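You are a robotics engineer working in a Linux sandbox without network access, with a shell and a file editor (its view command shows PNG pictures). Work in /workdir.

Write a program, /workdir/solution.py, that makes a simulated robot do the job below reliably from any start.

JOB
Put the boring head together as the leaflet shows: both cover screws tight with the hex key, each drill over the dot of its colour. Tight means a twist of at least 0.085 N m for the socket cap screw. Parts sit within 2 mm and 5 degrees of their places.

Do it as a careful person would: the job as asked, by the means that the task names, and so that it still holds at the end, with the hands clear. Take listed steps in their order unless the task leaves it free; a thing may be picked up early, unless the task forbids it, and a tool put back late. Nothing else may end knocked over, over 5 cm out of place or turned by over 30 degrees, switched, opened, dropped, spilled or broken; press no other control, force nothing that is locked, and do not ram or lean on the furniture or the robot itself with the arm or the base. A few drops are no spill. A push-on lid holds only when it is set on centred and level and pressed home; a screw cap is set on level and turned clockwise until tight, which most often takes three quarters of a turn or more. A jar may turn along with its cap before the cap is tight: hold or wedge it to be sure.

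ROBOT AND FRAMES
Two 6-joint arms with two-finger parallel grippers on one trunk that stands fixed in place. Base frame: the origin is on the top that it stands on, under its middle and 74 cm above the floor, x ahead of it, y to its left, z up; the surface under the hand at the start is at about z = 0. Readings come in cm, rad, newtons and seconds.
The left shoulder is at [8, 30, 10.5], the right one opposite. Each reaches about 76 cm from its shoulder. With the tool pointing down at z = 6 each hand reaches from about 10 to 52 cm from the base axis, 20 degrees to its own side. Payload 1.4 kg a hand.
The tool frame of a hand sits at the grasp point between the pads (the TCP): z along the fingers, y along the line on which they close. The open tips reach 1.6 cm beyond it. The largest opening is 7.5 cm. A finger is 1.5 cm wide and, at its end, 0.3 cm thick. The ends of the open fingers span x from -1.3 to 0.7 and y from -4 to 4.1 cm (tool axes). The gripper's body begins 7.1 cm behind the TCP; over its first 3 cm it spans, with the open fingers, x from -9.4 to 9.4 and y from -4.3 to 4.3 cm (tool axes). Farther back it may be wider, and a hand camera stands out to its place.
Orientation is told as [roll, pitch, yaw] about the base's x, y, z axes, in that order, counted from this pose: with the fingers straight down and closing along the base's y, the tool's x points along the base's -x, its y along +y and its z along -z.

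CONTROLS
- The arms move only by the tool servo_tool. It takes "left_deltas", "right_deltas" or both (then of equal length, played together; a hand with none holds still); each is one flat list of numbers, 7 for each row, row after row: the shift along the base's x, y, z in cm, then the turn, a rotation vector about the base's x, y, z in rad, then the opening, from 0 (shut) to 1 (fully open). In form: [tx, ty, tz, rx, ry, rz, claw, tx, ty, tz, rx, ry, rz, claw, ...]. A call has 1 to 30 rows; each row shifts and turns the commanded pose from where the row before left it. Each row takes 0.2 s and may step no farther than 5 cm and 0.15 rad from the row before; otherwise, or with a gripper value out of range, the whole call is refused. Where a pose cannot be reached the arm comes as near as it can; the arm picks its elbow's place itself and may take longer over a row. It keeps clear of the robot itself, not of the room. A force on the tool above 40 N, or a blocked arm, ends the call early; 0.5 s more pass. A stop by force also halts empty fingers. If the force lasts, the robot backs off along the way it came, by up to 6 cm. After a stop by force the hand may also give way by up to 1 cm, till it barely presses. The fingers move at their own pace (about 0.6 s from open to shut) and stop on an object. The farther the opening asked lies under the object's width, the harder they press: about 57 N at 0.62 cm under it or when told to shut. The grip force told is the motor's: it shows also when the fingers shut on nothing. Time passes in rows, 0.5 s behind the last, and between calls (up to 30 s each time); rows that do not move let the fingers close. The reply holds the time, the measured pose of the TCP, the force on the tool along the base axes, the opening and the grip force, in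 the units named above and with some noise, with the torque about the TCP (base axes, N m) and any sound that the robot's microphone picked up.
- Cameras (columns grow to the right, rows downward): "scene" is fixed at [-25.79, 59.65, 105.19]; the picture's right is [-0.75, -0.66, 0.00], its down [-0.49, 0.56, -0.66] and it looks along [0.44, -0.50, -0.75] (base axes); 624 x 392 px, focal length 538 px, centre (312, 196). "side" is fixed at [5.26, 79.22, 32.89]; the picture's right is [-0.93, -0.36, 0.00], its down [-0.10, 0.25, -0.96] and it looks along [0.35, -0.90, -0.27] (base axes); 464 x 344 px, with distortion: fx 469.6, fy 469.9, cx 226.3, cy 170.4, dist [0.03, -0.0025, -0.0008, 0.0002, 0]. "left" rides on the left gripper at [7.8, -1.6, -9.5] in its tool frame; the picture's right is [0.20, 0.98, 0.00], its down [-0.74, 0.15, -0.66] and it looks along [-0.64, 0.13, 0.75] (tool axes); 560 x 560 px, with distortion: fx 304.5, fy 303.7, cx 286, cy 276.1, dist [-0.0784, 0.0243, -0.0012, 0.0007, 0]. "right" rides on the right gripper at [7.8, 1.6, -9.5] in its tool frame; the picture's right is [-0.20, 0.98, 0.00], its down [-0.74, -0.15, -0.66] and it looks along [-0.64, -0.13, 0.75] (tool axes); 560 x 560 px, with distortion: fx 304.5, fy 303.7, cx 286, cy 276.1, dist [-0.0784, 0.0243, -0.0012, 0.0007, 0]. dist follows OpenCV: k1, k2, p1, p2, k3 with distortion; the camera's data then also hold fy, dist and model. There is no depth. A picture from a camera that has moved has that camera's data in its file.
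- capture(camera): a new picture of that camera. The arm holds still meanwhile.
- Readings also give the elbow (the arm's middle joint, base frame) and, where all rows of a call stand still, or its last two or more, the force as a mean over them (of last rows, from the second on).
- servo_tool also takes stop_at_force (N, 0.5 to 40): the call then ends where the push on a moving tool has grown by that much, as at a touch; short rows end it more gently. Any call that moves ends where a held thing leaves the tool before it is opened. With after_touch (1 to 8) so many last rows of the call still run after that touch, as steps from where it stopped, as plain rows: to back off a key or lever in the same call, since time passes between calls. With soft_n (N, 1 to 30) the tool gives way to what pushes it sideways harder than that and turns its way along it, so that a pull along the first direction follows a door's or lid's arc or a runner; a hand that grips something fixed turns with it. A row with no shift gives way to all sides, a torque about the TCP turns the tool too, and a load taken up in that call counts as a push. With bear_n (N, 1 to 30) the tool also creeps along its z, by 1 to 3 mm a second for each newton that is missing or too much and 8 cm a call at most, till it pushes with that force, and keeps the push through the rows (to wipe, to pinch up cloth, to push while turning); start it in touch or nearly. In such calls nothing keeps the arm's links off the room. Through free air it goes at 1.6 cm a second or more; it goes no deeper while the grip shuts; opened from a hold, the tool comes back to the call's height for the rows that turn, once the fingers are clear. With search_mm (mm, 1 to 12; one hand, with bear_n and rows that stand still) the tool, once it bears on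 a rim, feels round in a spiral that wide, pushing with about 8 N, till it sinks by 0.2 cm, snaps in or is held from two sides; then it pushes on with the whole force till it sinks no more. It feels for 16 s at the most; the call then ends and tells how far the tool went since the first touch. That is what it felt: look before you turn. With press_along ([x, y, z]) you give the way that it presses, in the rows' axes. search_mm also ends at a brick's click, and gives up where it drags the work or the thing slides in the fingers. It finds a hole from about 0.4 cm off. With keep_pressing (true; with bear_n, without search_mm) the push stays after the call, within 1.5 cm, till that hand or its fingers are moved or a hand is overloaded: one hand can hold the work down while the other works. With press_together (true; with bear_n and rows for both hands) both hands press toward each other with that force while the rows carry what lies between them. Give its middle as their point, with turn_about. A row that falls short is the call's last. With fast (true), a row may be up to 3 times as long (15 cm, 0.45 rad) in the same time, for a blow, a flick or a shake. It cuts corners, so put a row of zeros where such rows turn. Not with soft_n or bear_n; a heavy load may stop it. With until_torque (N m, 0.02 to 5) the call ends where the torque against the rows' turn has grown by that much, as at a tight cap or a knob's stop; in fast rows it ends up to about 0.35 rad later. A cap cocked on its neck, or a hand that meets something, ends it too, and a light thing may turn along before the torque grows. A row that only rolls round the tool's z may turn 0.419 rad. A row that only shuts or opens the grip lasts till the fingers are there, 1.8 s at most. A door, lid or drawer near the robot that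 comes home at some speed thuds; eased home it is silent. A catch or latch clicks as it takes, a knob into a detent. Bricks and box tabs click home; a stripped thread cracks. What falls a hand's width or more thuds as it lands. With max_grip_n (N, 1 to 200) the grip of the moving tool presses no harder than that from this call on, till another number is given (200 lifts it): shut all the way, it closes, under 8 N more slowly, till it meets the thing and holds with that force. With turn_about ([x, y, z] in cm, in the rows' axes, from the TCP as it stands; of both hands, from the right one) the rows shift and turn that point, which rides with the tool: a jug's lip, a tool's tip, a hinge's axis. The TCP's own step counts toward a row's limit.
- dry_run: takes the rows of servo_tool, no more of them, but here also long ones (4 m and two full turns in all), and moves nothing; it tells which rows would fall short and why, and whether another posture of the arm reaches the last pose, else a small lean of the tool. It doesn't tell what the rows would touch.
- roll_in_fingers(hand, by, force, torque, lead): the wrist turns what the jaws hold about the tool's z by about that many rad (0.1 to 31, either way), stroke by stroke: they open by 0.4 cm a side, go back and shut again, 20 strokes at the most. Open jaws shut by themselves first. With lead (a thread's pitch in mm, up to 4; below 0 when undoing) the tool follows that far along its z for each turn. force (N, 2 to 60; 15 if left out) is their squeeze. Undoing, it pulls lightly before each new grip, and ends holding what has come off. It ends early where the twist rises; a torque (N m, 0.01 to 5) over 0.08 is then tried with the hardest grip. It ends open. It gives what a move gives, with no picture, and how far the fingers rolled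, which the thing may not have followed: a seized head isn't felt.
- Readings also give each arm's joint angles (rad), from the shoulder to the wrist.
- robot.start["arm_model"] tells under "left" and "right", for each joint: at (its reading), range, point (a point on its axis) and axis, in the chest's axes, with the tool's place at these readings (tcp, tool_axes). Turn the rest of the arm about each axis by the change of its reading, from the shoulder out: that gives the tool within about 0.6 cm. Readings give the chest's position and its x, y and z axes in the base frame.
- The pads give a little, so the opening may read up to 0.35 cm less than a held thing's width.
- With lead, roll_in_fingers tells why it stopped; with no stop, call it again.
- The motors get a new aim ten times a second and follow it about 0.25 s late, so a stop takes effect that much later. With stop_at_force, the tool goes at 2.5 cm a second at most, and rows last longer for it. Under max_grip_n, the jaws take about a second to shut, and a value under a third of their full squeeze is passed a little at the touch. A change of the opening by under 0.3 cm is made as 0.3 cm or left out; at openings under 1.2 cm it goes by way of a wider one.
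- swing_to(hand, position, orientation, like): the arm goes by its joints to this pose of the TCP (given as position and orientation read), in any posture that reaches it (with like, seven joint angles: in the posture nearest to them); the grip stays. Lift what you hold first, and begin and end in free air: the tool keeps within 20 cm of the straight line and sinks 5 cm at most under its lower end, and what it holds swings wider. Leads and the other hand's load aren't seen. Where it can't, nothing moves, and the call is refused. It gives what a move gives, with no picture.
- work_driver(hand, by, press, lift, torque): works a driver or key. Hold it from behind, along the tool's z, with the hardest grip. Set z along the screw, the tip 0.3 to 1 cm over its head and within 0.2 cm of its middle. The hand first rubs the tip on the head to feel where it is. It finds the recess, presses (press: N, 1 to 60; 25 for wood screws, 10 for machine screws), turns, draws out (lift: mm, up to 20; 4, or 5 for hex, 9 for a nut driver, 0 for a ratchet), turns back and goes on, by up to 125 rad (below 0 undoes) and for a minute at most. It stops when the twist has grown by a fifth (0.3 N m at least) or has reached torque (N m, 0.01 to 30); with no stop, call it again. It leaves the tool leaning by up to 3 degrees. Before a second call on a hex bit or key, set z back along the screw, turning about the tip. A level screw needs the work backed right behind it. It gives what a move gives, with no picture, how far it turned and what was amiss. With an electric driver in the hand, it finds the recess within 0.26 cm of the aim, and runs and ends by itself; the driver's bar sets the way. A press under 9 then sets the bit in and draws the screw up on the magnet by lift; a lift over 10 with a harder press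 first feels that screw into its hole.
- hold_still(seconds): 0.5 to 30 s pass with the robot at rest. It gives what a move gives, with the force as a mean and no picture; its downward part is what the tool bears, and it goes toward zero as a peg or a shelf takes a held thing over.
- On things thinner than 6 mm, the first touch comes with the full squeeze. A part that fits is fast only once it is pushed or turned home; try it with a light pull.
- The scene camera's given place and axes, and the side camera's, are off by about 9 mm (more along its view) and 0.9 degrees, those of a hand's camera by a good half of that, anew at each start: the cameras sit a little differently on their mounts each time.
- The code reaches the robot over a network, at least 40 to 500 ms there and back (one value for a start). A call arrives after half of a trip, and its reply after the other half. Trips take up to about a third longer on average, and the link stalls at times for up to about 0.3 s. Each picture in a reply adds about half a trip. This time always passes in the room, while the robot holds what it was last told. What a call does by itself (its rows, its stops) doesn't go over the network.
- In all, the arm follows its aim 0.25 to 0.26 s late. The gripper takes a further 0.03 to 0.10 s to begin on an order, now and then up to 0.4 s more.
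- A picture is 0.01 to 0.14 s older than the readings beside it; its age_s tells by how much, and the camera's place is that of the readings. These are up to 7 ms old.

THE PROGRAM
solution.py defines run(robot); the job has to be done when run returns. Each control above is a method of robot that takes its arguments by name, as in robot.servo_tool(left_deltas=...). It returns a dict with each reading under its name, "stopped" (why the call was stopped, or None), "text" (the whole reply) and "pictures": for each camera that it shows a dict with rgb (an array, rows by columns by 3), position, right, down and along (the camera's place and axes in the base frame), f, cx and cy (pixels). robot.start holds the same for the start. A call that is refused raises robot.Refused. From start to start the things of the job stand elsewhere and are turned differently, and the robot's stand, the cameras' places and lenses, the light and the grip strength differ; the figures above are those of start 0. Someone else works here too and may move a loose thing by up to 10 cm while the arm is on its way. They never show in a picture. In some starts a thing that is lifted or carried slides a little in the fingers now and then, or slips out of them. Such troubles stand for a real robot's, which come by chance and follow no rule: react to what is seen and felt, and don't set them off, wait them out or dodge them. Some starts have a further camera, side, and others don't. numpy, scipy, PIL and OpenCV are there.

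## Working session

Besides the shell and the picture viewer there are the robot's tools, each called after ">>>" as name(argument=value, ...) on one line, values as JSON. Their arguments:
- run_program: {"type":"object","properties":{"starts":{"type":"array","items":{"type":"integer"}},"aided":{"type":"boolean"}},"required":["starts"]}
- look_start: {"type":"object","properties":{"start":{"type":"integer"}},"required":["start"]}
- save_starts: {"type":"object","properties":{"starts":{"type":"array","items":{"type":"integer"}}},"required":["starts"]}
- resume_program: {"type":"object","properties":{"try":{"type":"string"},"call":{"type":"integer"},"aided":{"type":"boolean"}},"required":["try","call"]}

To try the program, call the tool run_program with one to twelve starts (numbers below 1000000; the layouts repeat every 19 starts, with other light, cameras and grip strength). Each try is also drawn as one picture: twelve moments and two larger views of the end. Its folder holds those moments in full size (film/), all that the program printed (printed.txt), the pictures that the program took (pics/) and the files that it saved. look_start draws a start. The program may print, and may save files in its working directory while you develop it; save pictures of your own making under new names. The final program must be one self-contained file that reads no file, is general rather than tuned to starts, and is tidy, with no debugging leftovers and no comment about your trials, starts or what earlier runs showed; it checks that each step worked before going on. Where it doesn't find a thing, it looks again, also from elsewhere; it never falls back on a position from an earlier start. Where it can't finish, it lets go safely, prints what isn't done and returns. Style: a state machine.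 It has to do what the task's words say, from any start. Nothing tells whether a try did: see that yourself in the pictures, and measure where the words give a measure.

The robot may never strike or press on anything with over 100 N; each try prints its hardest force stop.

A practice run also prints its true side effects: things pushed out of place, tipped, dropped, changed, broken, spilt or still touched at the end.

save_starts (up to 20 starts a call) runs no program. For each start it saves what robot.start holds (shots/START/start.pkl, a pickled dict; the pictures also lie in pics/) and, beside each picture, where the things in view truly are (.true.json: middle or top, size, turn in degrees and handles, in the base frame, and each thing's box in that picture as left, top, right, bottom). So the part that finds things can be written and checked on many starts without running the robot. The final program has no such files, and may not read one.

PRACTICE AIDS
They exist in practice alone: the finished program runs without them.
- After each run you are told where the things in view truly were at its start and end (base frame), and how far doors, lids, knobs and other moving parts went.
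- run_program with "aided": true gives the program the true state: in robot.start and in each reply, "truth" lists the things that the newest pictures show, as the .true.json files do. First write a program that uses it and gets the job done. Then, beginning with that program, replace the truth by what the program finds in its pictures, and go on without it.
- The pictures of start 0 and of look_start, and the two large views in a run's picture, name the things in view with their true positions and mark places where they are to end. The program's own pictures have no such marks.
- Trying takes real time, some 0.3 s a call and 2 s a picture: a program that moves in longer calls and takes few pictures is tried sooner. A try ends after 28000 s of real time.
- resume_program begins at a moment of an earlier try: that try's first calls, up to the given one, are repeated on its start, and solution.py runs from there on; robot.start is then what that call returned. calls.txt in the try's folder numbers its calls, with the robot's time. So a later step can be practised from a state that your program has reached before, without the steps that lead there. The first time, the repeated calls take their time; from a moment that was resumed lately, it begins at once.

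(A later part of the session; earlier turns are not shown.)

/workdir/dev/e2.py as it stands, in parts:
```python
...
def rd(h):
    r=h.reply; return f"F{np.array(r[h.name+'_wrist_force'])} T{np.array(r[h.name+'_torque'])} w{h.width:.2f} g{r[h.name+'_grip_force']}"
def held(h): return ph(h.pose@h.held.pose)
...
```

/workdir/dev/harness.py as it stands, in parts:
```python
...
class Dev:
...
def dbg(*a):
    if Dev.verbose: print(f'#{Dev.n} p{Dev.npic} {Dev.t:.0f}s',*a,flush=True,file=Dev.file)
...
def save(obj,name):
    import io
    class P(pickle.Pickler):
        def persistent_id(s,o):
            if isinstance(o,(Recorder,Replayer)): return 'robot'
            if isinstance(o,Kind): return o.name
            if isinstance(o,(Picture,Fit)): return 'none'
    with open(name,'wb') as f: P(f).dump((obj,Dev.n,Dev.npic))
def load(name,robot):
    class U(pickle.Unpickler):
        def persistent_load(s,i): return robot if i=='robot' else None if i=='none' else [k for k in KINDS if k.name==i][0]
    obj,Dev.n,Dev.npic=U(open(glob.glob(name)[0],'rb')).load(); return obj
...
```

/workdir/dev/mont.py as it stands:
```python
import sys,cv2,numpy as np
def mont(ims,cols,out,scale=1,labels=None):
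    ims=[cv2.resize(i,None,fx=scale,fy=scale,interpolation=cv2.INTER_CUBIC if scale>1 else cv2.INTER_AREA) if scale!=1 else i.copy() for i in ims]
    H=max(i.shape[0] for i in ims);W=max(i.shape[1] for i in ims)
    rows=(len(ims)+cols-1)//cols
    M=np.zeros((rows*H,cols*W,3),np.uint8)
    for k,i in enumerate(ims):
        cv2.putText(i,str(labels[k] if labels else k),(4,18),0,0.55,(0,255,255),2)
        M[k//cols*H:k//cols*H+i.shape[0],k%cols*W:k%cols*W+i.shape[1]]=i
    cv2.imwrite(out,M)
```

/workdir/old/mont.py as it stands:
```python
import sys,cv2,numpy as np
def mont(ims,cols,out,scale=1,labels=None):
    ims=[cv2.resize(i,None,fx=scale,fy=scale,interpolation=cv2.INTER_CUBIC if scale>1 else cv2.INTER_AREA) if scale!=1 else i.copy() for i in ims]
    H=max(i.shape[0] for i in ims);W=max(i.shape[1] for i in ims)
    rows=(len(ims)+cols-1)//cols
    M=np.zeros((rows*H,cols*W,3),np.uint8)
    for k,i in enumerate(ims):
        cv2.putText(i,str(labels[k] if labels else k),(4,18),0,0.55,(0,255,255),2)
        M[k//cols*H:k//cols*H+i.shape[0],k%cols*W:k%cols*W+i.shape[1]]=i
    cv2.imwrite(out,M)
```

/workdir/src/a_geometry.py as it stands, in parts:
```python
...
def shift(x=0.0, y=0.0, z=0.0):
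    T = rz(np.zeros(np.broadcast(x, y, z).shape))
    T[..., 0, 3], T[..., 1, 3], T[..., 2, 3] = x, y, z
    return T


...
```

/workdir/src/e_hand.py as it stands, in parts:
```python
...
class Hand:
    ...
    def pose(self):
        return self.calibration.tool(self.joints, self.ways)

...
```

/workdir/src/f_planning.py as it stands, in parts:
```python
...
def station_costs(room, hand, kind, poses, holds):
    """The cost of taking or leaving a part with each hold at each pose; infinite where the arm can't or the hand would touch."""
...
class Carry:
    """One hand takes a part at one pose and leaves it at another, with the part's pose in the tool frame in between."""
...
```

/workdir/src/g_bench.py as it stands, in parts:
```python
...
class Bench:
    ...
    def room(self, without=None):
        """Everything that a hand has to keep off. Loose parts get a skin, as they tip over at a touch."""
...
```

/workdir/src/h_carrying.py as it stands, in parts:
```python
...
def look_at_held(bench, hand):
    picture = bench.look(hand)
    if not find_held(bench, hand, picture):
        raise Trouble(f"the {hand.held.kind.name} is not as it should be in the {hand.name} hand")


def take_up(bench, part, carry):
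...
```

```bash
cd /workdir && cat src/g_bench.py
```

```text
# ---------------------------------------------------------------------------
# The bench: what is known of the things on it, kept up to date from every picture
# ---------------------------------------------------------------------------

SEARCH_X, SEARCH_Y = (-28.0, 24.0), (-54.0, 52.0)
PARKED = {"left": np.array([1.15, -0.1, 1.75, 1.1, 0.0, 0.0]), "right": np.array([-1.15, -0.1, 1.75, 1.1, 0.0, 0.0])}
LOOKOUTS = ((13, 17, 0.0), (20, 20, 0.25), (29, 19, 0.35), (27, 15, 0.0), (38, 15, 0.25), (46, 15, 0.45))   # reach, height and lean of the tool


def is_searched(places):
    """Whether places lie on the part of the table around the mat, and not behind the leaflet."""
    x, y = places[..., 0], places[..., 1]
    return (x > SEARCH_X[0]) & (x < np.where(abs(y) < 24, 17, SEARCH_X[1])) & (y > SEARCH_Y[0]) & (y < SEARCH_Y[1])


def locate_kit(data):
    """The kit's frame in the base frame, from a picture of a fixed camera, or None."""
    picture, cell, materials = Picture(data), 0.5, (MAT, WOOD, GREEN)
    ground = np.moveaxis(np.mgrid[-25:100:cell, -90:90:cell, 1.5:2], 0, -1)[:, :, 0]
    pixels = picture.project(ground)
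    seen = np.dstack([(picture.rate(pixels, m) > 0.3) & picture.shows(pixels, 0) for m in materials]).astype(np.float32)
    plan = np.moveaxis(np.mgrid[-24:24:cell, -50:50:cell, -999:-998], 0, -1)[:, :, 0]
    expected = KIT.materials[KIT.cast(1000 * UP, unit(plan.reshape(-1, 3)))[1]].reshape(plan.shape[:2])
    template = np.dstack([np.where(expected == m, 3.0 if m == GREEN else 1.0, -0.7) for m in materials]).astype(np.float32)
    middle, best = (plan.shape[1] / 2, plan.shape[0] / 2), (-math.inf, None)
    for yaw in np.arange(-0.45, 0.46, 0.05):
        turned = cv2.warpAffine(template, cv2.getRotationMatrix2D(middle, math.degrees(yaw), 1), plan.shape[1::-1])
        _, score, _, (col, row) = cv2.minMaxLoc(cv2.matchTemplate(seen, turned, cv2.TM_CCORR))
        best = max(best, (score, shift(*(ground[row, col] - plan[0, 0])[:2]) @ rz(yaw)), key=lambda pair: pair[0])
    T = best[1]
    fit = fit_edges(KIT, T, spreads((1, 1, 0.6), (0.01, 0.01, 0.03)), T[:3, 3], [picture], COVER.shape.placed(T @ COVER_STRIPS), (5, 3, 2, 1))
    return shift(*fit.pose[:2, 3]) @ rz(math.atan2(fit.pose[1, 0], fit.pose[0, 0])) if fit.support > 0.3 else None


def at_rest(kind, T, spread):
    """The pose of rest that a part near the pose T is in, and the twists by which it may differ from that."""
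    tilt, heading, middle = angle(T[:3, 2], UP), math.atan2(T[1, 2], T[0, 2]), apply(T, kind.middle)
    for socket in kind.sockets:
        if kind.is_round and tilt < 0.2 and norm(apply(socket, kind.middle) - middle) < 0.45:
            return socket, spreads((0.08, 0.08, 0.03), 0.025)
    for level in (0, MAT_TOP):
        rest = kind.resting(min(kind.tilts, key=lambda t: abs(t - tilt)), heading, (*middle[:2], level))
        if kind.is_round and angle(rest[:3, 2], T[:3, 2]) < 0.2 and abs(apply(rest, kind.middle)[2] - middle[2]) < 0.3:
            return rest, spreads((spread, spread, 0.02), (0.01, 0.01, 0.6 * spread), rz(heading))
    return T, spreads((spread, spread, 0.1), (0.02, 0.02, 0.08) if tilt < 0.3 else (0.05, 0.12, 0.25), rz(heading))


def fit_resting(kind, T, spread, picture, others, sigmas):
    guess, freedom = at_rest(kind, T, spread)
    return fit_edges(kind.shape, guess, freedom, apply(guess, kind.middle), [picture], others, sigmas)


class Spotter:
    """Finds parts in a picture where the known things don't explain its colours."""

    def __init__(self, picture, fixtures, parts):
        self.picture, self.known = picture, fixtures + parts
        backdrop = picture.likelihood[[MAT, WOOD, WHITE]].max(0) + 0.03
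        self.evidence = {m: np.log((picture.likelihood[m] + 0.03) / backdrop).clip(-0.4 if m in (STEEL, HOLE) else -1.5, 1.5)
                         for m in (BRASS, RED, BLACK, YELLOW, STEEL, HOLE)}
        self.free = np.ones(picture.sight.shape, np.uint8)
        for solid in fixtures:
            if solid[3] == WOOD and solid[2].max() < BACKDROP_SIZE:
                self.paint(Shape([solid]).outline, 0)
                self.paint(Shape([solid]).outline * (1, 1, 0) + UP * (solid[1][2, 3] + solid[2][2]), 1, 0)
        self.cover_up([solid for solid in self.known if solid[3] not in (MAT, WOOD, UNKNOWN)])
        self.free[picture.sight < FAR] = 0

    def paint(self, points, value, rim=4):
        points = points[apply(inv(self.picture.pose), points)[:, 2] > 1]
        if len(points):
            hull = cv2.convexHull(np.rint(self.picture.project(points)).astype(np.int32))
            cv2.fillConvexPoly(self.free, hull, value)
            cv2.polylines(self.free, [hull], True, 0, max(rim, 1))

    def cover_up(self, solids):
        for solid in solids:
            self.paint(Shape([solid]).outline, 0)

    def blobs(self, colour):
        """The middles and masks of the unexplained patches of a colour on the bench, the largest first."""
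        mask = (self.evidence[colour] > 0.9) & (self.picture.likelihood[colour] > 0.15) & (self.free > 0)
        _, labels, stats, centres = cv2.connectedComponentsWithStats(cv2.morphologyEx(mask.astype(np.uint8), cv2.MORPH_CLOSE, np.ones((3, 3))))
        places = self.picture.on_plane(centres[1:], 3.5)
        distances = norm(places - self.picture.eye)
        areas = stats[1:, cv2.CC_STAT_AREA] * (distances / self.picture.f) ** 2
        good = (areas > 0.25) & (areas < 30) & (distances < 55) & is_searched(places)
        return [(centres[k + 1], labels == k + 1) for k in np.argsort(-areas * good)[:12] if good[k]]

    def guesses(self, kind, pixel):
        """The poses at rest in which a part would show its colour at a pixel."""
        coloured = kind.shape.frames[kind.shape.materials[:-1] == kind.colour, :3, 3].mean(0)
        for tilt in kind.tilts:
            upright = kind.resting(tilt, 0, (0, 0, 0))
            place = self.picture.on_plane(pixel, apply(upright, coloured)[2] + MAT_TOP)
            for level in {round(ground_under(place + step), 1) for step in 0.7 * np.vstack([np.eye(3)[:2], -np.eye(3)[:2]])}:
                for heading in np.arange(0, 2 * math.pi, math.pi / 8) if 0 < tilt < math.pi else (0.0,):
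                    mark = apply(rz(heading) @ upright, coloured)
                    yield shift_by(self.picture.on_plane(pixel, mark[2] + level) - mark) @ rz(heading) @ upright

    def rate(self, kind, T, play):
        """How much of the picture a part explains at the best of a few small shifts, and that pose.

        It is 0 unless the part shows its colour and what is around it doesn't.
        """
        picture, shape = self.picture, Shape(kind.shape.placed(T))
        pixels = picture.project(apply(T, kind.shape.outline))
        if picture.shows(pixels, FAR / 2).mean() < 0.8:
            return 0.0, T
        spacing = max(1.2, math.sqrt(np.prod(np.ptp(pixels, axis=0)) / 400))
        low, high = pixels.min(0) - 4 * spacing, pixels.max(0) + 4 * spacing
        grid = np.moveaxis(np.mgrid[low[0]:high[0]:spacing, low[1]:high[1]:spacing], 0, -1)
        materials = shape.materials[shape.cast(picture.eye, picture.rays(grid.reshape(-1, 2)))[1]].reshape(grid.shape[:2])
        inside = (materials != UNKNOWN).astype(np.uint8)
        around = grid[cv2.dilate(inside, np.ones((7, 7))) > cv2.dilate(inside, np.ones((3, 3)))]
        grid, materials = grid[inside > 0], materials[inside > 0]
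        shifts = np.mgrid[-3:4, -3:4, 0:1].reshape(3, -1).T * play / 3
        moves = picture.project(apply(T, kind.middle) + shifts) - picture.project(apply(T, kind.middle))
        votes = np.zeros((len(moves), len(grid)))
        for material in set(materials):
            where = picture.index(grid[materials == material] + moves[:, None])
            votes[:, materials == material] = self.evidence[material][where] * self.free[where]
        best, where = votes.sum(1).argmax(), picture.index(around + moves[votes.sum(1).argmax()])
        shown = votes[best, materials == kind.colour].sum() > 0.45 * (materials == kind.colour).sum()
        alone = (self.evidence[kind.colour][where] > 0.3)[self.free[where] > 0].sum() < 0.2 * self.free[where].sum()
        return shown * alone * votes[best].sum() * spacing ** 2, shift_by(shifts[best]) @ T

    def confirm(self, rated, spread):
        """The part whose edges and colours fit best, out of rows of score, pose and kind; or None."""
        best, best_merit = None, 0
        top = sorted(rated, key=lambda row: -row[0])[:4]
        for score, T, kind in top:
            if score > 0.75 * top[0][0] > 0:
                fit = fit_resting(kind, T, spread, self.picture, self.known, (3, 1.5, 1))
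                merit = fit.support * score * (1.15 if abs(angle(fit.pose[:3, 2], UP) - kind.tilts[0]) < 0.3 else 1)
                has_room = spread < 0.2 or Shape(self.known).distance(apply(fit.pose, kind.shape.outline), 1).min() > -0.25
                if fit.support > 0.63 and fit.count >= 20 and fit.strain < 4 and has_room and merit > best_merit:
                    best, best_merit = Part(kind, fit.pose, seen_from=norm(apply(fit.pose, kind.middle) - self.picture.eye)), merit
        if best:
            self.known = self.known + best.solids
            self.cover_up(best.solids)
        return best

    def parts(self):
        kinds = [kind for kind in KINDS if kind is not COVER]
        found = [self.confirm([(*self.rate(kind, T, 0.15), kind)], 0.1) for kind in kinds for T in kind.sockets
                 if norm(T[:3, 3] - self.picture.eye) < 50 and abs(Shape(self.known).distance(apply(T, kind.middle + UP * 0.7), 1)) > 0.5]
        for colour in (BRASS, YELLOW, RED, BLACK):
            for pixel, patch in self.blobs(colour):
                if self.free[patch].mean() > 0.5:
                    found.append(self.confirm([(*self.rate(kind, T, 0.3 * kind.width + 0.2), kind) for kind in kinds if kind.colour == colour
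                                               for T in self.guesses(kind, pixel)], 0.25))
        return [part for part in found if part]


class Bench:
    def __init__(self, robot, kit_in_base):
        self.hands = [Hand(robot, name, kit_in_base) for name in ("left", "right")]
        self.fixtures = KIT.solids + LEAFLET + Shape(ROBOT_FEET).placed(inv(kit_in_base))
        self.parts = [Part(COVER, COVER_STRIPS)]
        self.midway = inv(kit_in_base)[1, 3]    # the y between the two arms
        self.redness = np.zeros(len(DOTS))
        self.surveyed = False
        self.cells = np.mgrid[SEARCH_X[0]:SEARCH_X[1]:2, SEARCH_Y[0]:SEARCH_Y[1]:2].reshape(2, -1).T
        self.cells = np.c_[self.cells, [ground_under(cell) + 0.4 for cell in self.cells]]
        off_mat = np.maximum(abs(self.cells[:, :2] - (0, np.mean(MAT_Y))) - (MAT_X[1], np.ptp(MAT_Y) / 2), 0)
        self.interest = np.exp(-norm(off_mat) / 4) * is_searched(self.cells) * np.where(self.cells[:, 2] > 1.5, 0.4, 1)
        self.interest *= Shape(self.fixtures + self.solids()).distance(self.cells + UP * 0.6, 1) > 0
        self.unseen = self.interest.copy()

    def solids(self, without=None):
        return [solid for part in self.parts if part is not without for solid in part.solids]

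    def room(self, without=None):
        """Everything that a hand has to keep off. Loose parts get a skin, as they tip over at a touch."""
        solids = self.fixtures + ([] if self.surveyed else [box((-20, 17), (-45, 45), (0, 10.5), UNKNOWN)])
        for part in self.parts:
            if part is not without:
                solids += [(is_round, frame, size + (0 if part.seated else 0.25), material)
                           for is_round, frame, size, material in part.solids if size.min() > 0.02]
        return Shape(solids)

    def stopovers(self, part):
        """Poses at which a part can be set down for a while: in free sockets, and on free spots of the mat."""
        kind, others = part.kind, Shape(self.solids(part))
        yield from (T for T in kind.sockets if others.distance(T[:3, 3] + UP * 1.5, 1) > 0.9)
        spots = np.mgrid[MAT_X[0] + 3:0, MAT_Y[0] + 3:MAT_Y[1] - 3, 2:3].reshape(3, -1).T
        things = Shape([solid for solid in self.room(part).solids if solid[2].max() < 30])
        space = things.distance(spots, 6) - (0 if kind.is_round else 3)
        for y in (-16, -8, 0, 8, 16):
            best = (np.minimum(space, 4.5) - 0.15 * abs(spots[:, 1] - y - self.midway)).argmax()
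            if space[best] > 2.5:
                for tilt in kind.stopover_tilts:
                    for heading in np.arange(0, 2 * math.pi, math.pi / 4) if tilt else (0,):
                        yield kind.resting(tilt, heading, (*spots[best, :2], MAT_TOP))

    def travel(self, hand, goal, without=None):
        """Takes a hand to joint angles by a clear way, after parking the other one."""
        for other in self.hands:
            if other is not hand and abs(other.joints - PARKED[other.name]).max() > 0.15:
                self.follow(other, find_route(self.room(), other, PARKED[other.name]))
        self.follow(hand, find_route(self.room(without), hand, goal))

    def follow(self, hand, path):
        """The last stretch is a call of its own where it leads close to things: it starts from where the arm truly got."""
        gone = sweep(path)
        tight = clearance(self.room(), hand, path[-1:], hand.balls())[0] < BERTH
        for leg in np.split(path[1:], [np.searchsorted(gone[1:], gone[-1] - 3.5)] if tight else []):
            if len(leg) and hand.drive(leg):
                raise Trouble(f"the {hand.name} hand met something on its way")

    def look(self, hand):
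        """Takes a picture, finds the camera's pose from the kit, and what the hand holds in it."""
        picture = hand.capture()
        calibration = hand.calibration
        picture.pose = hand.pose @ calibration.mount
        covariance = calibration.uncertainty(hand.joints, hand.ways)
        doubt = math.sqrt(np.trace(covariance[3:, 3:])) * picture.f
        others = self.fixtures[len(KIT.solids):] + self.solids()
        if hand.held:
            others += hand.held.kind.shape.placed(hand.pose @ hand.held.pose)
        if doubt > 6:
            T = fit_colours(KIT, np.eye(4), np.linalg.cholesky(covariance), picture.eye, picture, others)
            picture.pose = inv(T) @ picture.pose
        fit = fit_edges(KIT, np.eye(4), 2.5 * np.linalg.cholesky(covariance), picture.eye, [picture], others, (6, 3, 2, 1) if doubt > 2 else (2.5, 1.5, 1))
        picture.trusted = doubt < 4
        if fit.support > 0.55 and fit.count > (300 if doubt > 6 else 60):
            picture.pose, picture.trusted = inv(fit.pose) @ picture.pose, True
            calibration.learn(hand.joints, hand.ways, picture.pose, fit.covariance)
        else:
            picture.pose = hand.pose @ calibration.mount
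        return picture

    def take_stock(self, picture):
        """Follows the loose parts that a picture should show, forgets those that are gone and adds new ones."""
        if not picture.trusted:
            return
        doubted = {}
        for part in [part for part in self.parts if not part.seated]:
            distance = norm(part.middle - picture.eye)
            fit = fit_resting(part.kind, part.pose, 0.4, picture, self.fixtures + self.solids(part), (4, 2, 1))
            if fit.count >= 20 and fit.support > 0.63 and distance < max(part.seen_from * 1.1, 20):
                part.pose, part.seen_from = fit.pose, distance
            elif fit.count >= 20 and fit.support < 0.63:
                doubted[part] = fit.support < 0.45 and fit.count >= 35 and distance < 40
        sure = [solid for part in self.parts if part not in doubted or part.kind is COVER for solid in part.solids]
        for found in Spotter(picture, self.fixtures, sure).parts():
            same = [part for part in doubted if part.kind.colour == found.kind.colour and norm(part.middle - found.middle) < 2.2]
            if all(doubted[part] or found.seen_from < 1.3 * part.seen_from for part in same):
                doubted.update((part, True) for part in same)
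                self.parts.append(found)
        for part in [part for part, gone in doubted.items() if gone]:
            self.parts.remove(part)
        scene = Shape(self.fixtures + self.solids())
        clear = self.in_sight(picture, scene, self.cells)
        framed = picture.shows(picture.project(self.cells), FAR / 2)
        self.unseen *= 1 - np.where(clear, 0.85, 0.3 * framed) * self.view_quality(picture, self.cells)
        clear = self.in_sight(picture, scene, DOTS) & (unit(picture.eye - DOTS)[:, 0] < -0.25)
        pixels = picture.project(DOTS[clear])
        self.redness[clear] += picture.rate(pixels, RED) - picture.rate(pixels, BLACK)

    @staticmethod
    def in_sight(picture, scene, points):
        distance = norm(points - picture.eye)
        return picture.shows(picture.project(points), distance) & (scene.cast(picture.eye, unit(points - picture.eye))[0] > distance - 0.1)

    @staticmethod
    def view_quality(picture, points):
        toward = picture.eye - points
        return np.interp(norm(toward), (35, 55), (1, 0)) * np.interp(unit(toward)[:, 2], (0.35, 0.6), (0, 1))

    def best_lookout(self, sample):
        """The hand and the joint angles from which most of what is still unseen shows, for the least travel."""
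        room, best = self.room(), (0.0, None, None)
        cells, unseen = self.cells[self.unseen > 0.01], self.unseen[self.unseen > 0.01]
        for hand in self.hands:
            poses = np.array([rz(azimuth) @ shift(reach, 0, height - 10.5) @ ry(-lean) @ rz(roll) @ DOWN for reach, height, lean in LOOKOUTS
                              for azimuth in np.arange(-1.2, 1.21, 0.3) for roll in (-0.7, 0, 0.7)])
            joints = inverse(poses)
            joints = joints[(joint_margin(joints) > JOINT_RESERVE) & (clearance(room, hand, joints, hand.balls()) >= BERTH - 0.2)]
            sample.pose = hand.calibration.mount
            for q, T in zip(joints, hand.calibration.tool(joints)):
                sample.pose = T @ hand.calibration.mount
                gain = unseen @ (self.view_quality(sample, cells) * sample.shows(sample.project(cells), FAR / 2))
                best = max(best, (gain * (abs(q - hand.joints).max() > 0.2) / (3 + abs(q - hand.joints).max()), hand, q), key=lambda row: row[0])
        return best
```

```bash
cd /workdir && for f in core harness e1 e2 e3 plan0 walk ov stock; do echo "### $f"; cat dev/$f.py; done; cat solution.py; ls runs
```

```text
### core
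import glob,pickle,sys,os,time
for _f in sorted(glob.glob('/workdir/src/[a-y]_*.py')):
    exec(compile(open(_f).read(),_f,'exec'),globals())
np.set_printoptions(precision=2,suppress=True,linewidth=170)
cv2.setNumThreads(1)
from mont import mont
ORIG={0:(37.5,-5),3:(32.5,5),18:(32.5,5),4:(32.5,-10),5:(37.5,0),7:(32.5,-5),9:(37.5,10),10:(32.5,10),13:(32.5,10),15:(32.5,10),16:(37.5,-5)}
def overlay(pic,fits,scale=1,crop=None):
    im=cv2.resize((255*(pic.rgb[:,:,::-1]/255)**0.75).astype(np.uint8),None,fx=scale,fy=scale,interpolation=cv2.INTER_CUBIC)
    for fit in fits:
        if not hasattr(fit,'marks'): mark(fit)
        for p,px,s in fit.marks:
            if p!=id(pic): continue
            for q,w in zip(px,s):
                c=tuple(np.rint((q+0.5)*scale-0.5).astype(int)); cv2.circle(im,c,0 if scale<3 else 1,(0,255,0) if w>0.4 else (0,0,255),-1)
    if crop is not None: x0,y0,x1,y1=[int(max(0,c)*scale) for c in crop]; im=im[y0:y1,x0:x1]
    return im
def mark(fit): fit.marks=[(id(m.picture),m.picture.project(apply(fit.pose,m.points)),m.pull(fit.pose,0.7)[1]) for m in fit.matches]
def ph(T):
    "place, tilt, heading"
    return f"[{T[0,3]:.2f} {T[1,3]:.2f} {T[2,3]:.2f}] t{math.degrees(angle(T[:3,2],UP)):.1f} h{math.degrees(math.atan2(T[1,2],T[0,2])):.0f}"
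def dd(A,B):
    d=difference(A,B); return f"{d[:3]} {np.degrees(d[3:]).round(1)}"
### harness
import core, traceback
from core import *
class Dev:
    all=[]; n=0; npic=0; pic=None; fits=[]; out='.'; t=0; draw=True; verbose=True; file=sys.stdout
class Recorder:
    def __init__(s,robot):
        s._r=robot; s.start=robot.start; s.Refused=robot.Refused; s._f=open('calls.pkl','wb'); s._dump('start',{},robot.start)
    def _dump(s,name,kw,r):
        r=dict(r); r['pictures']={k:{**v,'rgb':cv2.imencode('.png',v['rgb'])[1]} for k,v in (r.get('pictures') or {}).items()}
        pickle.dump((name,kw,r),s._f); s._f.flush()
    def __getattr__(s,name):
        def call(**kw):
            r=getattr(s._r,name)(**kw); s._dump(name,kw,r); after(name,kw,r); return r
        return call
def after(name,kw,r):
    Dev.n+=1; Dev.t=r.get('time_s',Dev.t)
    ex=[l for l in r.get('text','').split('\n') if ('reach' in l or 'short' in l or 'would meet' in l or 'sound' in l)]
    if ex or r.get('stopped'): dbg(f'  !! {name}',r.get('stopped'),[e[:200] for e in ex])
def dbg(*a):
    if Dev.verbose: print(f'#{Dev.n} p{Dev.npic} {Dev.t:.0f}s',*a,flush=True,file=Dev.file)
def records(run):
    f=open(glob.glob(f'/workdir/runs/{run}*/calls.pkl')[0],'rb')
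    while True:
        try: name,kw,r=pickle.load(f)
        except EOFError: return
        for v in r['pictures'].values(): v['rgb']=cv2.imdecode(v['rgb'],1)
        yield name,kw,r
class End(BaseException): pass
class Replayer:
    class Refused(Exception): pass
    def __init__(s,run,skip=0):
        s._g=records(run); s.start=next(s._g)[2]
        for _ in range(skip): next(s._g)
    def __getattr__(s,name):
        def call(**kw):
            try: n,k,r=next(s._g)
            except StopIteration: raise End('log ends')
            if n!=name: raise End(f'diverged at {Dev.n}: {n} recorded, {name} called')
            after(name,kw,r); return r
        return call
def flush():
    if Dev.pic is not None and Dev.draw:
        os.makedirs(Dev.out+'/ov',exist_ok=True); cv2.imwrite(f'{Dev.out}/ov/{Dev.npic:03d}.jpg',overlay(Dev.pic,Dev.fits,2,(20,20,600,430)),[cv2.IMWRITE_JPEG_QUALITY,88])
    Dev.pic=None; Dev.fits=[]
_fe=core.fit_edges
def fe(shape,*a,**k):
    f=_fe(shape,*a,**k)
    if Dev.draw: mark(f); Dev.fits.append(f)
    f.shape=shape; Dev.last=f; Dev.all=Dev.all[-5:]+[f]; return f
core.fit_edges=fit_edges=fe
_cap=Hand.capture
def cap(self):
    flush(); Dev.npic+=1; Dev.pic=_cap(self); return Dev.pic
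Hand.capture=cap
_learn=Calibration.learn
def learn(self,q,ways,camera,cov):
    T=self.tool(q,ways); Dev.innov=dd(camera@inv(self.mount),T)+f' s{Dev.last.support:.2f} n{Dev.last.count}'; _learn(self,q,ways,camera,cov)
Calibration.learn=learn
_look=Bench.look
def look(self,hand,*a,**k):
    Dev.innov=None; p=_look(self,hand,*a,**k)
    if Dev.verbose>1 or Dev.innov is None: dbg('look',hand.name,Dev.innov or f'no kit fit s{Dev.last.support:.2f} n{Dev.last.count}')
    return p
Bench.look=look
def save(obj,name):
    import io
    class P(pickle.Pickler):
        def persistent_id(s,o):
            if isinstance(o,(Recorder,Replayer)): return 'robot'
            if isinstance(o,Kind): return o.name
            if isinstance(o,(Picture,Fit)): return 'none'
    with open(name,'wb') as f: P(f).dump((obj,Dev.n,Dev.npic))
def load(name,robot):
    class U(pickle.Unpickler):
        def persistent_load(s,i): return robot if i=='robot' else None if i=='none' else [k for k in KINDS if k.name==i][0]
    obj,Dev.n,Dev.npic=U(open(glob.glob(name)[0],'rb')).load(); return obj
def launch(robot,main):
    t=time.time(); Dev.file=open('log.txt','w')
    try: main(Recorder(robot))
    except Exception: traceback.print_exc(file=sys.stdout)
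    flush(); print(f'real {time.time()-t:.0f}s cpu {time.process_time():.0f}s calls {Dev.n} pics {Dev.npic}')
def replay(run,main,skip=0):
    Dev.out='/workdir/v'
    try: main(Replayer(run,skip))
    except End as e: print(e)
    flush()
### e1
from harness import *
def survey(robot):
    b=Bench(robot,locate_kit(robot.start['pictures']['scene']))
    sample=Picture(robot.start['pictures']['left']); sample.pose=b.hands[0].calibration.mount; hide_behind_gripper(sample,7.5)
    for k in range(20):
        gain,hand,q=b.best_lookout(sample)
        b.travel(hand,q); p=b.look(hand); b.take_stock(p)
        n=[sum(p.kind is k for p in b.parts) for k in KINDS]
        if Dev.verbose>1: dbg(f'gain {gain:.1f}',q,n)
        if all(a>=k.count for a,k in zip(n,KINDS)) and all(len(h.calibration.sights)>=3 for h in b.hands): break
    b.surveyed=True
    return b
def main(robot):
    Dev.verbose=2
    b=survey(robot)
    save(b,'bench.pkl'); print(Dev.n,b.redness)
    for p in b.parts: print(p.kind.name,p.middle,ph(p.pose),round(p.seen_from))
if __name__=='__main__': replay(sys.argv[1],main)
### e2
from harness import *
from e1 import survey
def rd(h):
    r=h.reply; return f"F{np.array(r[h.name+'_wrist_force'])} T{np.array(r[h.name+'_torque'])} w{h.width:.2f} g{r[h.name+'_grip_force']}"
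def held(h): return ph(h.pose@h.held.pose)
def say(h):
    dbg('   text:',' | '.join(l for l in h.reply['text'].split('\n') if not l.startswith(('left_','right_','time_s','chest')))[:400])
_fh=core.find_held
def fh(b,h,p):
    old=h.held.pose; ok=_fh(b,h,p); f,g=Dev.all[-2:]; k=shift(z=h.held.kind.hold)
    dbg('held',ok,f'firm s{f.support:.2f} n{f.count} e{f.strain:.1f} slid s{g.support:.2f} {dd(g.pose@k,f.pose@k)}',dd(h.held.pose@k,old@k),held(h)); return ok
core.find_held=fh
_mv=Hand.move_to
def mv(h,T,**o):
    _mv(h,T,**o)
    if o.get('touching') and h.held: dbg('  touch',(T@h.held.pose)[:3,3],held(h),rd(h))
Hand.move_to=mv
def prune(b):
    b.parts=[p for p in b.parts if not (p.kind is BLACK_DRILL and angle(p.pose[:3,2],UP)>0.5) and not (p.kind is SCREW and 6<p.middle[0]<15 and abs(p.middle[1])<13.5)]
from plan0 import desc
def carry(b,part,goal,depth):
  while True:
    ch=plan_carries(b.room(part),b.hands,part.kind,part.pose,goal,b.stopovers(part)); c=ch[0]; h=c.hand
    dbg('CARRY',part.kind.name,ph(part.pose),desc(ch))
    take_up(b,part,c); dbg('taken',rd(h))
    if len(ch)==1: break
    bring_over(b,h,c.put,0.4); set_down(h,c.put); part=let_go(b,h); prune(b); dbg('left',ph(part.pose),part in b.parts)
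  bring_over(b,h,c.put,depth+0.4); save((b,c),f'over{Dev.n}.pkl')
  insert(h,c.put,depth)
  p=let_go(b,h); dbg('left',ph(p.pose),p in b.parts); p.seated=True; prune(b)
  if p not in b.parts: b.parts.append(p)
  p.pose=goal
  save(b,f's{Dev.n}.pkl')
def main(robot):
    Dev.verbose=1
    b=load('/workdir/runs/009_start3/s1.pkl',robot)
    for h in b.hands: h.aim=h.joints
    for n,(kind,goal) in list(enumerate(PLACES))[1:7]:
        part=min([p for p in b.parts if p.kind is kind and not p.seated],key=lambda p:norm(p.middle-goal[:3,3]))
        carry(b,part,goal,1.06 if kind is SPINDLE else 3.15)
### e3
from e2 import *
def main(robot):
    Dev.verbose=1
    b=load('/workdir/runs/015_start3/s272.pkl',robot); h=b.hands[1]
    [p for p in b.parts if p.kind is SCREW and p.seated][0].pose=shift(0,11.2,4.0)
    part=[p for p in b.parts if p.kind is SCREW and not p.seated][0]
    carry(b,part,PLACES[8][1],0.8)
    Dev.verbose=2
    key=[p for p in b.parts if p.kind is KEY][0]
    holds=shift(-4.4,0,-2.5)@DOWN@KEY.grips
    costs=station_costs(b.room(key),h,KEY,key.pose[None],holds); dbg(costs,ph(key.pose))
    c=Carry(h,holds[costs.argmin()],key.pose,None,0)
    take_up(b,key,c); dbg('taken',rd(h)); look_at_held(b,h); save(b,f'k{Dev.n}.pkl')
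### plan0
from harness import *
import json
NAMES={'geared spindle':SPINDLE,'socket cap screw':SCREW,'red dowel drill':RED_DRILL,'black dowel drill':BLACK_DRILL,'brass index pin':PIN,'yellow t-handle hex key':KEY,'gear cover plate':COVER}
def truth_parts(things,org):
    out=[]
    for t in things:
        k=NAMES.get(t['name'])
        if k is None: continue
        c=np.array(t['centre'])-(*org,0)
        if k is COVER: T=shift(*c)@rz(math.radians(t['yaw']+90))@shift(z=-0.4)
        elif k is KEY: T=shift(*c)@rz(math.radians(t['yaw']+90))@shift(z=-4.5)
        else: T=shift(*c)@rz(math.radians(t['yaw']))@ry(math.radians(t['tilt']))@shift(z=-k.length/2)
        out.append(Part(k,T))
    return out
def layout(n):
    s=pickle.load(open(f'/workdir/shots/{n}/start.pkl','rb'))
    class R: start=s
    org=ORIG.get(n%19,(37.5,5)); b=Bench(R,shift(*org)); b.surveyed=True; things={}
    for f in glob.glob(f'/workdir/shots/{n}/pics/*.true.json'):
        for t in json.load(open(f))['things']: things[(t['name'],tuple(t['centre']))]=t
    b.parts=truth_parts(things.values(),org)
    if not any(p.kind is KEY for p in b.parts): b.parts.append(Part(KEY,KEY.sockets[0]))
    for p in b.parts:
        if p.kind is SCREW and angle(p.pose[:3,2],UP)>1: p.pose=SCREW.resting(1.428,math.atan2(p.pose[1,2],p.pose[0,2]),(*p.middle[:2],ground_under(p.middle)))
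    return b
def desc(chain):
    if chain is None: return 'NONE'
    return ' > '.join(f"{c.hand.name[0]} lean{math.degrees(math.atan2(c.hold[0,2],-c.hold[2,2])):.0f} c{c.cost-CARRY_COST:.1f}"+(f" @{ph(c.put)}" if c is not chain[-1] else '') for c in chain)
if __name__=='__main__':
  for n in map(int,sys.argv[1:]):
    b=layout(n); print('LAYOUT',n,ORIG.get(n,(37.5,5))); t=time.time()
    for place in PLACES:
        kind,goal=place
        cands=sorted([p for p in b.parts if p.kind is kind and not p.seated],key=lambda p:norm(p.middle-goal[:3,3]))
        for p in cands:
            ch=plan_carries(b.room(p),b.hands,kind,p.pose,goal,b.stopovers(p))
            if ch is None or len(ch)>1 or sum(c.cost for c in ch)>CARRY_COST+2: print('  ',kind.name,ph(p.pose),'->',goal[1,3],desc(ch))
            if ch: p.pose=goal; p.seated=True; break
    print(f'  {time.time()-t:.0f}s')
### walk
from harness import *
def walk(run,pkl=None,stock=True):
    g=records(run)
    class R:
        start=next(g)[2]
        def capture(camera): return R.pic
    b=load(glob.glob(f'/workdir/runs/{pkl}')[0],R) if pkl else Bench(R,locate_kit(R.start['pictures']['scene']))
    if isinstance(b,tuple): b=b[0]
    Dev.draw=False; Dev.verbose=0
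    for h in b.hands: h.held=None
    for name,kw,r in g:
        if name!='capture':
            if 'left_position' in r:
                for h in b.hands: h.note(r)
            continue
        R.pic=r; h=[h for h in b.hands if h.name==kw['camera']][0]; h.mount_fits=max(h.mount_fits,6) if h.width<2 else h.mount_fits
        p=b.look(h)
        if stock: b.take_stock(p)
        yield b,h,p
def residuals(kind,f,p):
    m=f.matches[0]; gap,sure=m.pull(f.pose,1.5); P=m.points; r=np.hypot(P[:,0],P[:,1]); base=p.project(apply(f.pose,P))
    dr=((p.project(apply(f.pose,P*(1.01,1.01,1)))-base)*m.across).sum(1)/(0.01*r); dz=((p.project(apply(f.pose,P+(0,0,0.01)))-base)*m.across).sum(1)/0.01
    return P,r,gap,sure,dr,dz
### ov
import sys,glob,cv2
from mont import mont
run=sys.argv[1]; d='/workdir/v' if run=='v' else glob.glob(f'/workdir/runs/{run}*')[0]
idx=[int(a) for a in sys.argv[2].split(',')]; cols=int(sys.argv[3]); sc=float(sys.argv[4])
ims=[cv2.imread(f'{d}/ov/{i:03d}.jpg') for i in idx]
if len(sys.argv)>5: x0,y0,x1,y1=map(int,sys.argv[5].split(',')); ims=[i[y0:y1,x0:x1] for i in ims]
mont(ims,cols,'/workdir/v/a.png',sc,idx)
### stock
from harness import *
run=sys.argv[1]; show=[int(a) for a in sys.argv[2].split(',')] if len(sys.argv)>2 else []
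Dev.out='/workdir/v'; g=records(run)
class R:
    start=next(g)[2]
    def capture(camera): return R.pic
b=Bench(R,locate_kit(R.start['pictures']['scene']))
for name,kw,r in g:
    if name!='capture':
        for h in b.hands: h.note(r)
        continue
    R.pic=r; h=[h for h in b.hands if h.name==kw['camera']][0]; p=b.look(h); old=list(b.parts); t=time.time(); k=len(Dev.fits); b.take_stock(p)
    if Dev.npic in show: print([(f.support.__round__(2),f.count,round(float(f.strain),1),f.pose[:2,3]) for f in Dev.fits[k:] if f.count])
    s=''.join(f' +{q.kind.name}{q.middle.round(1)}t{math.degrees(angle(q.pose[:3,2],UP)):.0f}' for q in b.parts if q not in old)+''.join(f' -{q.kind.name}{q.middle.round(1)}' for q in old if q not in b.parts)
    if s: print(Dev.npic,f'{time.time()-t:.1f}s',s)
    if Dev.npic>=(int(sys.argv[3]) if len(sys.argv)>3 else 20): break
flush(); print([sum(p.kind is k for p in b.parts) for k in KINDS])
import sys; sys.path.insert(0,'/workdir/dev')
from e3 import *
def run(robot): launch(robot,main)
002_start13
003_start0
004_start0
005_start18
005_start3
006_start10
006_start13
006_start15
007_start19
007_start32
008_start1
009_start2
009_start3
010_start3
011_start3
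012_start3
013_start3
014_start3
015_start3
016_start3
017_start3
```

View /workdir/start0/pics/000_scene.png

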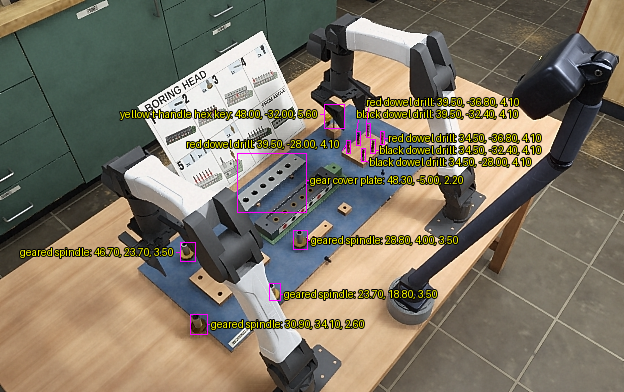

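```bash
cd /workdir && ls runs/017_start3 runs/017_start3/film runs/017_start3/ov | head -80; cat runs/017_start3/log.txt | cut -c1-220 | tail -30; cat runs/017_start3/printed.txt | tail -20; tail -5 runs/017_start3/calls.txt | cut -c1-200
```

```text
runs/017_start3:
calls.pkl
calls.txt
film
film.png
log.txt
ov
over306.pkl
pics
printed.txt
s313.pkl
solution.py

runs/017_start3/film:
00_367s.png
01_367s.png
02_389s.png
03_389s.png
04_389s.png
05_389s.png
06_411s.png
07_411s.png
08_411s.png
09_411s.png
10_417s.png
11_417s.png

runs/017_start3/ov:
071.jpg
072.jpg
073.jpg
074.jpg
075.jpg
076.jpg
077.jpg
078.jpg
079.jpg
080.jpg
081.jpg
082.jpg
#272 p70 0s CARRY screw [-14.83 -3.70 1.17] t80.3 h-18 r lean-82 c1.5 @[-13.00 -22.47 1.16] t80.2 h90 > r lean-60 c2.6
#282 p72 384s taken F[ 0.   2.3 -2.9] T[ 0.03 -0.05 -0.05] w0.85 g50.8
#283 p73 384s held True firm s0.72 n52 e3.3 slid s0.74 [-0.06  0.03  0.07] [ 1.1  3.2 -0.2] [-0.04 -0.06 -0.03] [ 0.1  0.3 -0.5] [-14.65 -3.93 4.38] t80.7 h-18
#285 p74 389s held True firm s0.72 n53 e0.9 slid s0.72 [-0.01 -0.02  0.01] [-2.2  0.   0. ] [-0.01  0.01 -0.01] [-0.   0.1  0. ] [-13.02 -22.42 4.86] t80.2 h90
#287 p75 391s held True firm s0.71 n54 e0.4 slid s0.72 [-0.01 -0.04  0.03] [-2.1  0.  -0.1] [-0.   -0.   -0.01] [ 0.   0.1 -0. ] [-13.01 -22.54 1.53] t80.3 h90
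#288 p75 392s   touch [-13.   -22.47   0.96] [-13.03 -22.54 1.06] t80.2 h90 F[-1.1 -0.6  0.9] T[0.01 0.06 0.01] w0.84 g51.0
#291 p76 394s left [-13.11 -22.70 1.16] t80.3 h91 True
#291 p76 394s CARRY screw [-13.11 -22.70 1.16] t80.3 h91 r lean-60 c2.6
#301 p78 404s taken F[ 0.1  0.1 -2.3] T[0.07 0.02 0.01] w0.85 g50.6
#302 p79 404s held True firm s0.78 n38 e2.0 slid s0.79 [ 0.    0.01 -0.  ] [ 2.  -0.   0.1] [-0.04 -0.01 -0.02] [ 0.   0.  -0.1] [-13.07 -22.84 4.34] t80.5 h91
#304 p80 408s held True firm s0.78 n37 e0.3 slid s0.79 [0.02 0.   0.02] [ 3.4 -3.7 -0. ] [-0.    0.    0.01] [-0.  -0.1  0. ] [0.10 -11.21 7.77] t0.4 h-147
#306 p81 409s held True firm s0.77 n37 e0.5 slid s0.78 [0.01 0.   0.02] [ 2.4 -2.6 -0. ] [0.01 0.   0.01] [-0. -0.  0.] [0.08 -11.19 5.41] t0.3 h-62
#308 p81 412s   touch [ -0.  -11.2   4.2] [-0.05 -11.03 4.34] t0.4 h-115 F[-0.1 -0.6  3.8] T[-0.05  0.08  0.01] w0.85 g51.0
#309 p81 413s   touch [ -0.05 -11.03   3.6 ] [0.02 -11.05 3.91] t0.8 h-167 F[-10.2 -12.5  16.2] T[-0.26  0.3   0.02] w0.85 g50.5
#310 p81 414s   touch [  0.02 -11.05   3.76] [0.07 -11.11 3.97] t0.9 h-157 F[-10.5  -9.6   8.7] T[-0.19  0.11 -0.08] w0.85 g51.2
#313 p82 416s left [0.29 -10.97 4.02] t1.4 h-149 True
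#313 p82 416s [[0.82]
 [0.72]] [10.66 -27.10 0.98] t0.6 h176
Traceback (most recent call last):
  File "/workdir/dev/harness.py", line 79, in launch
    try: main(Recorder(robot))
         ~~~~^^^^^^^^^^^^^^^^^
  File "/workdir/dev/e3.py", line 13, in main
    take_up(b,key,c); dbg('taken',rd(h)); look_at_held(b,h); save(b,f'k{Dev.n}.pkl')
    ~~~~~~~^^^^^^^^^
  File "/workdir/src/h_carrying.py", line 42, in take_up
    bench.travel(hand, hand.calibration.joints(grasp(kind.lift)))
    ~~~~~~~~~~~~^^^^^^^^^^^^^^^^^^^^^^^^^^^^^^^^^^^^^^^^^^^^^^^^^
  File "/workdir/src/g_bench.py", line 202, in travel
    self.follow(hand, find_route(self.room(without), hand, goal))
                      ~~~~~~~~~~^^^^^^^^^^^^^^^^^^^^^^^^^^^^^^^^
  File "/workdir/src/f_planning.py", line 67, in find_route
    raise Trouble(f"the {hand.name} hand finds no clear way")
core.Trouble: the right hand finds no clear way
real 104s cpu 6s calls 314 pics 82
310 413.9 s servo_tool
311 414.9 s servo_tool
312 415.9 s servo_tool
313 416.1 s capture
314 417.3 s servo_tool
```

```bash
cd /workdir && python - <<'E'
import json,glob
for n in range(19):
    th={}
    for f in glob.glob(f'shots/{n}/pics/*.true.json'):
        for t in json.load(open(f))['things']: th[(t['name'],tuple(t['centre']))]=t
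    k=[t for t in th.values() if 'key' in t['name']]
    p=[t for t in th.values() if 'pin' in t['name'] and 'spindle' not in t['name']]
    s=[t for t in th.values() if 'screw' in t['name']]
    print(n,[(t['centre'],t['yaw']) for t in k],[(t['centre'],t['tilt']) for t in p],[(t['centre'],t['tilt']) for t in s])
print(k)
E
```

```text
0 [([48.0, -32.0, 5.6], -90.0)] [([51.3, -33.5, 3.4], 0)] [([21.0, 2.7, 0.9], 39)]
1 [] [([51.0, -18.6, 3.4], 0)] [([24.1, 33.0, 1.3], 80), ([32.9, -12.8, 1.3], 80)]
2 [] [([26.4, 20.4, 3.4], 0)] [([49.3, -16.3, 1.3], 80), ([24.2, 29.3, 1.3], 80)]
3 [] [([17.6, 13.8, 3.4], 0)] [([18.6, 1.0, 1.3], 80), ([19.7, 3.8, 1.3], 80)]
4 [] [([30.5, -29.2, 3.4], 0)] [([23.9, 13.5, 1.3], 80), ([25.7, -4.0, 1.3], 80)]
5 [] [([31.4, -17.6, 3.4], 0)] [([27.4, -1.7, 1.3], 80), ([34.8, -19.0, 1.3], 80)]
6 [] [([29.3, -25.4, 3.4], 0)] [([36.3, -15.1, 1.3], 80), ([30.2, -6.6, 1.3], 80)]
7 [([43.0, -32.0, 5.6], -90.0)] [([37.8, -34.7, 3.4], 0)] [([42.5, -26.4, 1.3], 80)]
8 [([48.0, -22.0, 5.6], -90.0)] [([29.4, 15.1, 3.4], 0)] []
9 [] [([23.9, -20.4, 3.4], 0)] [([28.0, 24.4, 1.3], 80), ([30.5, 8.4, 1.3], 80)]
10 [([43.0, -17.0, 5.6], -90.0)] [([19.1, 30.4, 3.4], 0)] [([25.8, 43.8, 1.3], 80)]
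11 [] [([26.1, 24.2, 3.4], 0)] [([23.2, 31.3, 1.3], 80), ([31.0, -6.0, 1.3], 80)]
12 [([48.0, -22.0, 5.6], -90.0)] [([44.2, -19.2, 3.4], 0)] []
13 [] [([46.5, -14.4, 3.4], 0)] [([19.5, 19.0, 1.3], 80), ([44.4, -10.5, 1.3], 80)]
14 [] [([26.4, -30.2, 3.4], 0)] [([24.5, 23.5, 1.3], 80), ([30.0, -17.2, 1.3], 80)]
15 [] [([48.0, -6.0, 3.4], 0)] [([15.0, 7.6, 0.4], 80), ([38.3, -4.5, 1.3], 80)]
16 [] [([42.4, -36.2, 3.4], 0)] [([24.3, -2.7, 1.3], 80), ([30.4, -26.4, 1.3], 80)]
17 [([48.0, -22.0, 5.6], -90.0)] [([21.9, -19.2, 3.4], 0)] []
18 [([43.0, -22.0, 5.6], -90.0)] [([20.1, 18.7, 3.4], 0)] []
[{'name': 'yellow t-handle hex key', 'centre': [43.0, -22.0, 5.6], 'size': [7.2, 1.6, 9.0], 'yaw': -90.0, 'tilt': 0, 'foot_top_z': [1.1, 10.1]}]
```

```bash
cd /workdir && cat > dev/e3.py <<'E'
from e2 import *
def main(robot):
    Dev.verbose=2
    b=load('/workdir/runs/017_start3/s313.pkl',robot); h=b.hands[1]
    for p in b.parts:
        if p.kind is SCREW and p.seated: p.pose=shift(0,p.pose[1,3],4.0)
    KEY.lift=6.2
    key=[p for p in b.parts if p.kind is KEY][0]
    holds=shift(-4.4,0,-3.0)@DOWN@KEY.grips
    costs=station_costs(b.room(key),h,KEY,key.pose[None],holds); dbg(costs,ph(key.pose))
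    c=Carry(h,holds[costs.argmin()],key.pose,None,0)
    take_up(b,key,c); dbg('taken',rd(h)); look_at_held(b,h); save(b,f'k{Dev.n}.pkl')
    dbg(h.held.pose)
E
```

```text
(no output)
```

>>> resume_program(try="017_start3", call=313)

```text
start 3: the program ran to its end; ended at 430 s after 12 calls; force stops 0; side effects: none; picture: runs/018_start3/film.png
truly, at the start (base frame, cm): geared spindle middle [40.6, 22.2, 3.5], turned -77.0 degrees; red dowel drill middle [34.5, -18.0, 4.1], turned -90.0 degrees; geared spindle middle [44.8, 36.0, 3.5], turned -28.0 degrees; black dowel drill middle [34.5, -22.4, 4.1], turned -90.0 degrees; geared spindle middle [39.9, 29.7, 3.5], turned -78.0 degrees; red dowel drill middle [29.5, -26.8, 4.1], turned -90.0 degrees; geared spindle middle [21.6, 14.2, 3.5], turned 78.0 degrees; black dowel drill middle [29.5, -18.0, 4.1], turned -90.0 degrees; geared spindle middle [18.2, 21.3, 3.5], turned 65.0 degrees; red dowel drill middle [34.5, -26.8, 4.1], turned -90.0 degrees; geared spindle middle [16.6, 32.3, 3.5], turned 171.0 degrees; black dowel drill middle [29.5, -22.4, 4.1], turned -90.0 degrees; gear cover plate middle [43.3, 5.0, 2.2], turned -89.0 degrees; brass index pin middle [17.6, 13.8, 3.4], turned 12.0 degrees; socket cap screw middle [18.6, 1.0, 1.3], turned -141.0 degrees; socket cap screw middle [19.7, 3.8, 1.3], turned 54.0 degrees
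truly, at the end (base frame, cm): geared spindle middle [32.5, 0.2, 4.7], turned -134.0 degrees; red dowel drill middle [34.5, -18.0, 4.1], turned -90.0 degrees; geared spindle middle [32.5, 13.0, 4.7], turned -107.0 degrees; black dowel drill middle [34.5, -22.4, 4.1], turned -90.0 degrees; geared spindle middle [32.5, 6.6, 4.7], turned -156.0 degrees; red dowel drill middle [29.5, -26.8, 4.1], turned -90.0 degrees; geared spindle middle [32.5, -3.0, 4.7], turned 52.0 degrees; black dowel drill middle [29.5, -18.0, 4.1], turned -90.0 degrees; geared spindle middle [32.5, 3.4, 4.7], turned -8.0 degrees; red dowel drill middle [34.5, -26.8, 4.1], turned -90.0 degrees; geared spindle middle [32.5, 9.8, 4.7], turned -150.0 degrees; black dowel drill middle [29.5, -22.4, 4.1], turned -90.0 degrees; gear cover plate middle [32.5, 5.0, 4.5], turned -90.0 degrees; brass index pin middle [17.6, 13.8, 3.4], turned 12.0 degrees; socket cap screw middle [32.5, -6.2, 5.0], turned -116.0 degrees; socket cap screw middle [32.5, 16.2, 5.0], turned -177.0 degrees
Traceback (most recent call last):
  File "/workdir/dev/harness.py", line 79, in launch
    try: main(Recorder(robot))
         ~~~~^^^^^^^^^^^^^^^^^
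  File "/workdir/dev/e3.py", line 12, in main
    take_up(b,key,c); dbg('taken',rd(h)); look_at_held(b,h); save(b,f'k{Dev.n}.pkl')
    ~~~~~~~^^^^^^^^^
  File "/workdir/src/h_carrying.py", line 53, in take_up
    raise Trouble(f"the fingers closed to {hand.width:.2f} cm on the {kind.name}")
core.Trouble: the fingers closed to 2.78 cm on the key
real 20s cpu 1s calls 325 pics 84
```

```bash
cd /workdir && cat runs/018_start3/log.txt | cut -c1-220; cd dev; python ov.py 018 83,84 2 0.75
```

```text
#313 p82 0s [[1.35]
 [1.29]] [10.66 -27.10 0.98] t0.6 h176
#317 p83 422s look right [-0.05  0.01 -0.02] [0.1 0.  0. ] s0.79 n425
#321 p84 426s look right [-0.02 -0.07  0.02] [-0.2 -0.1 -0.1] s0.80 n253
```

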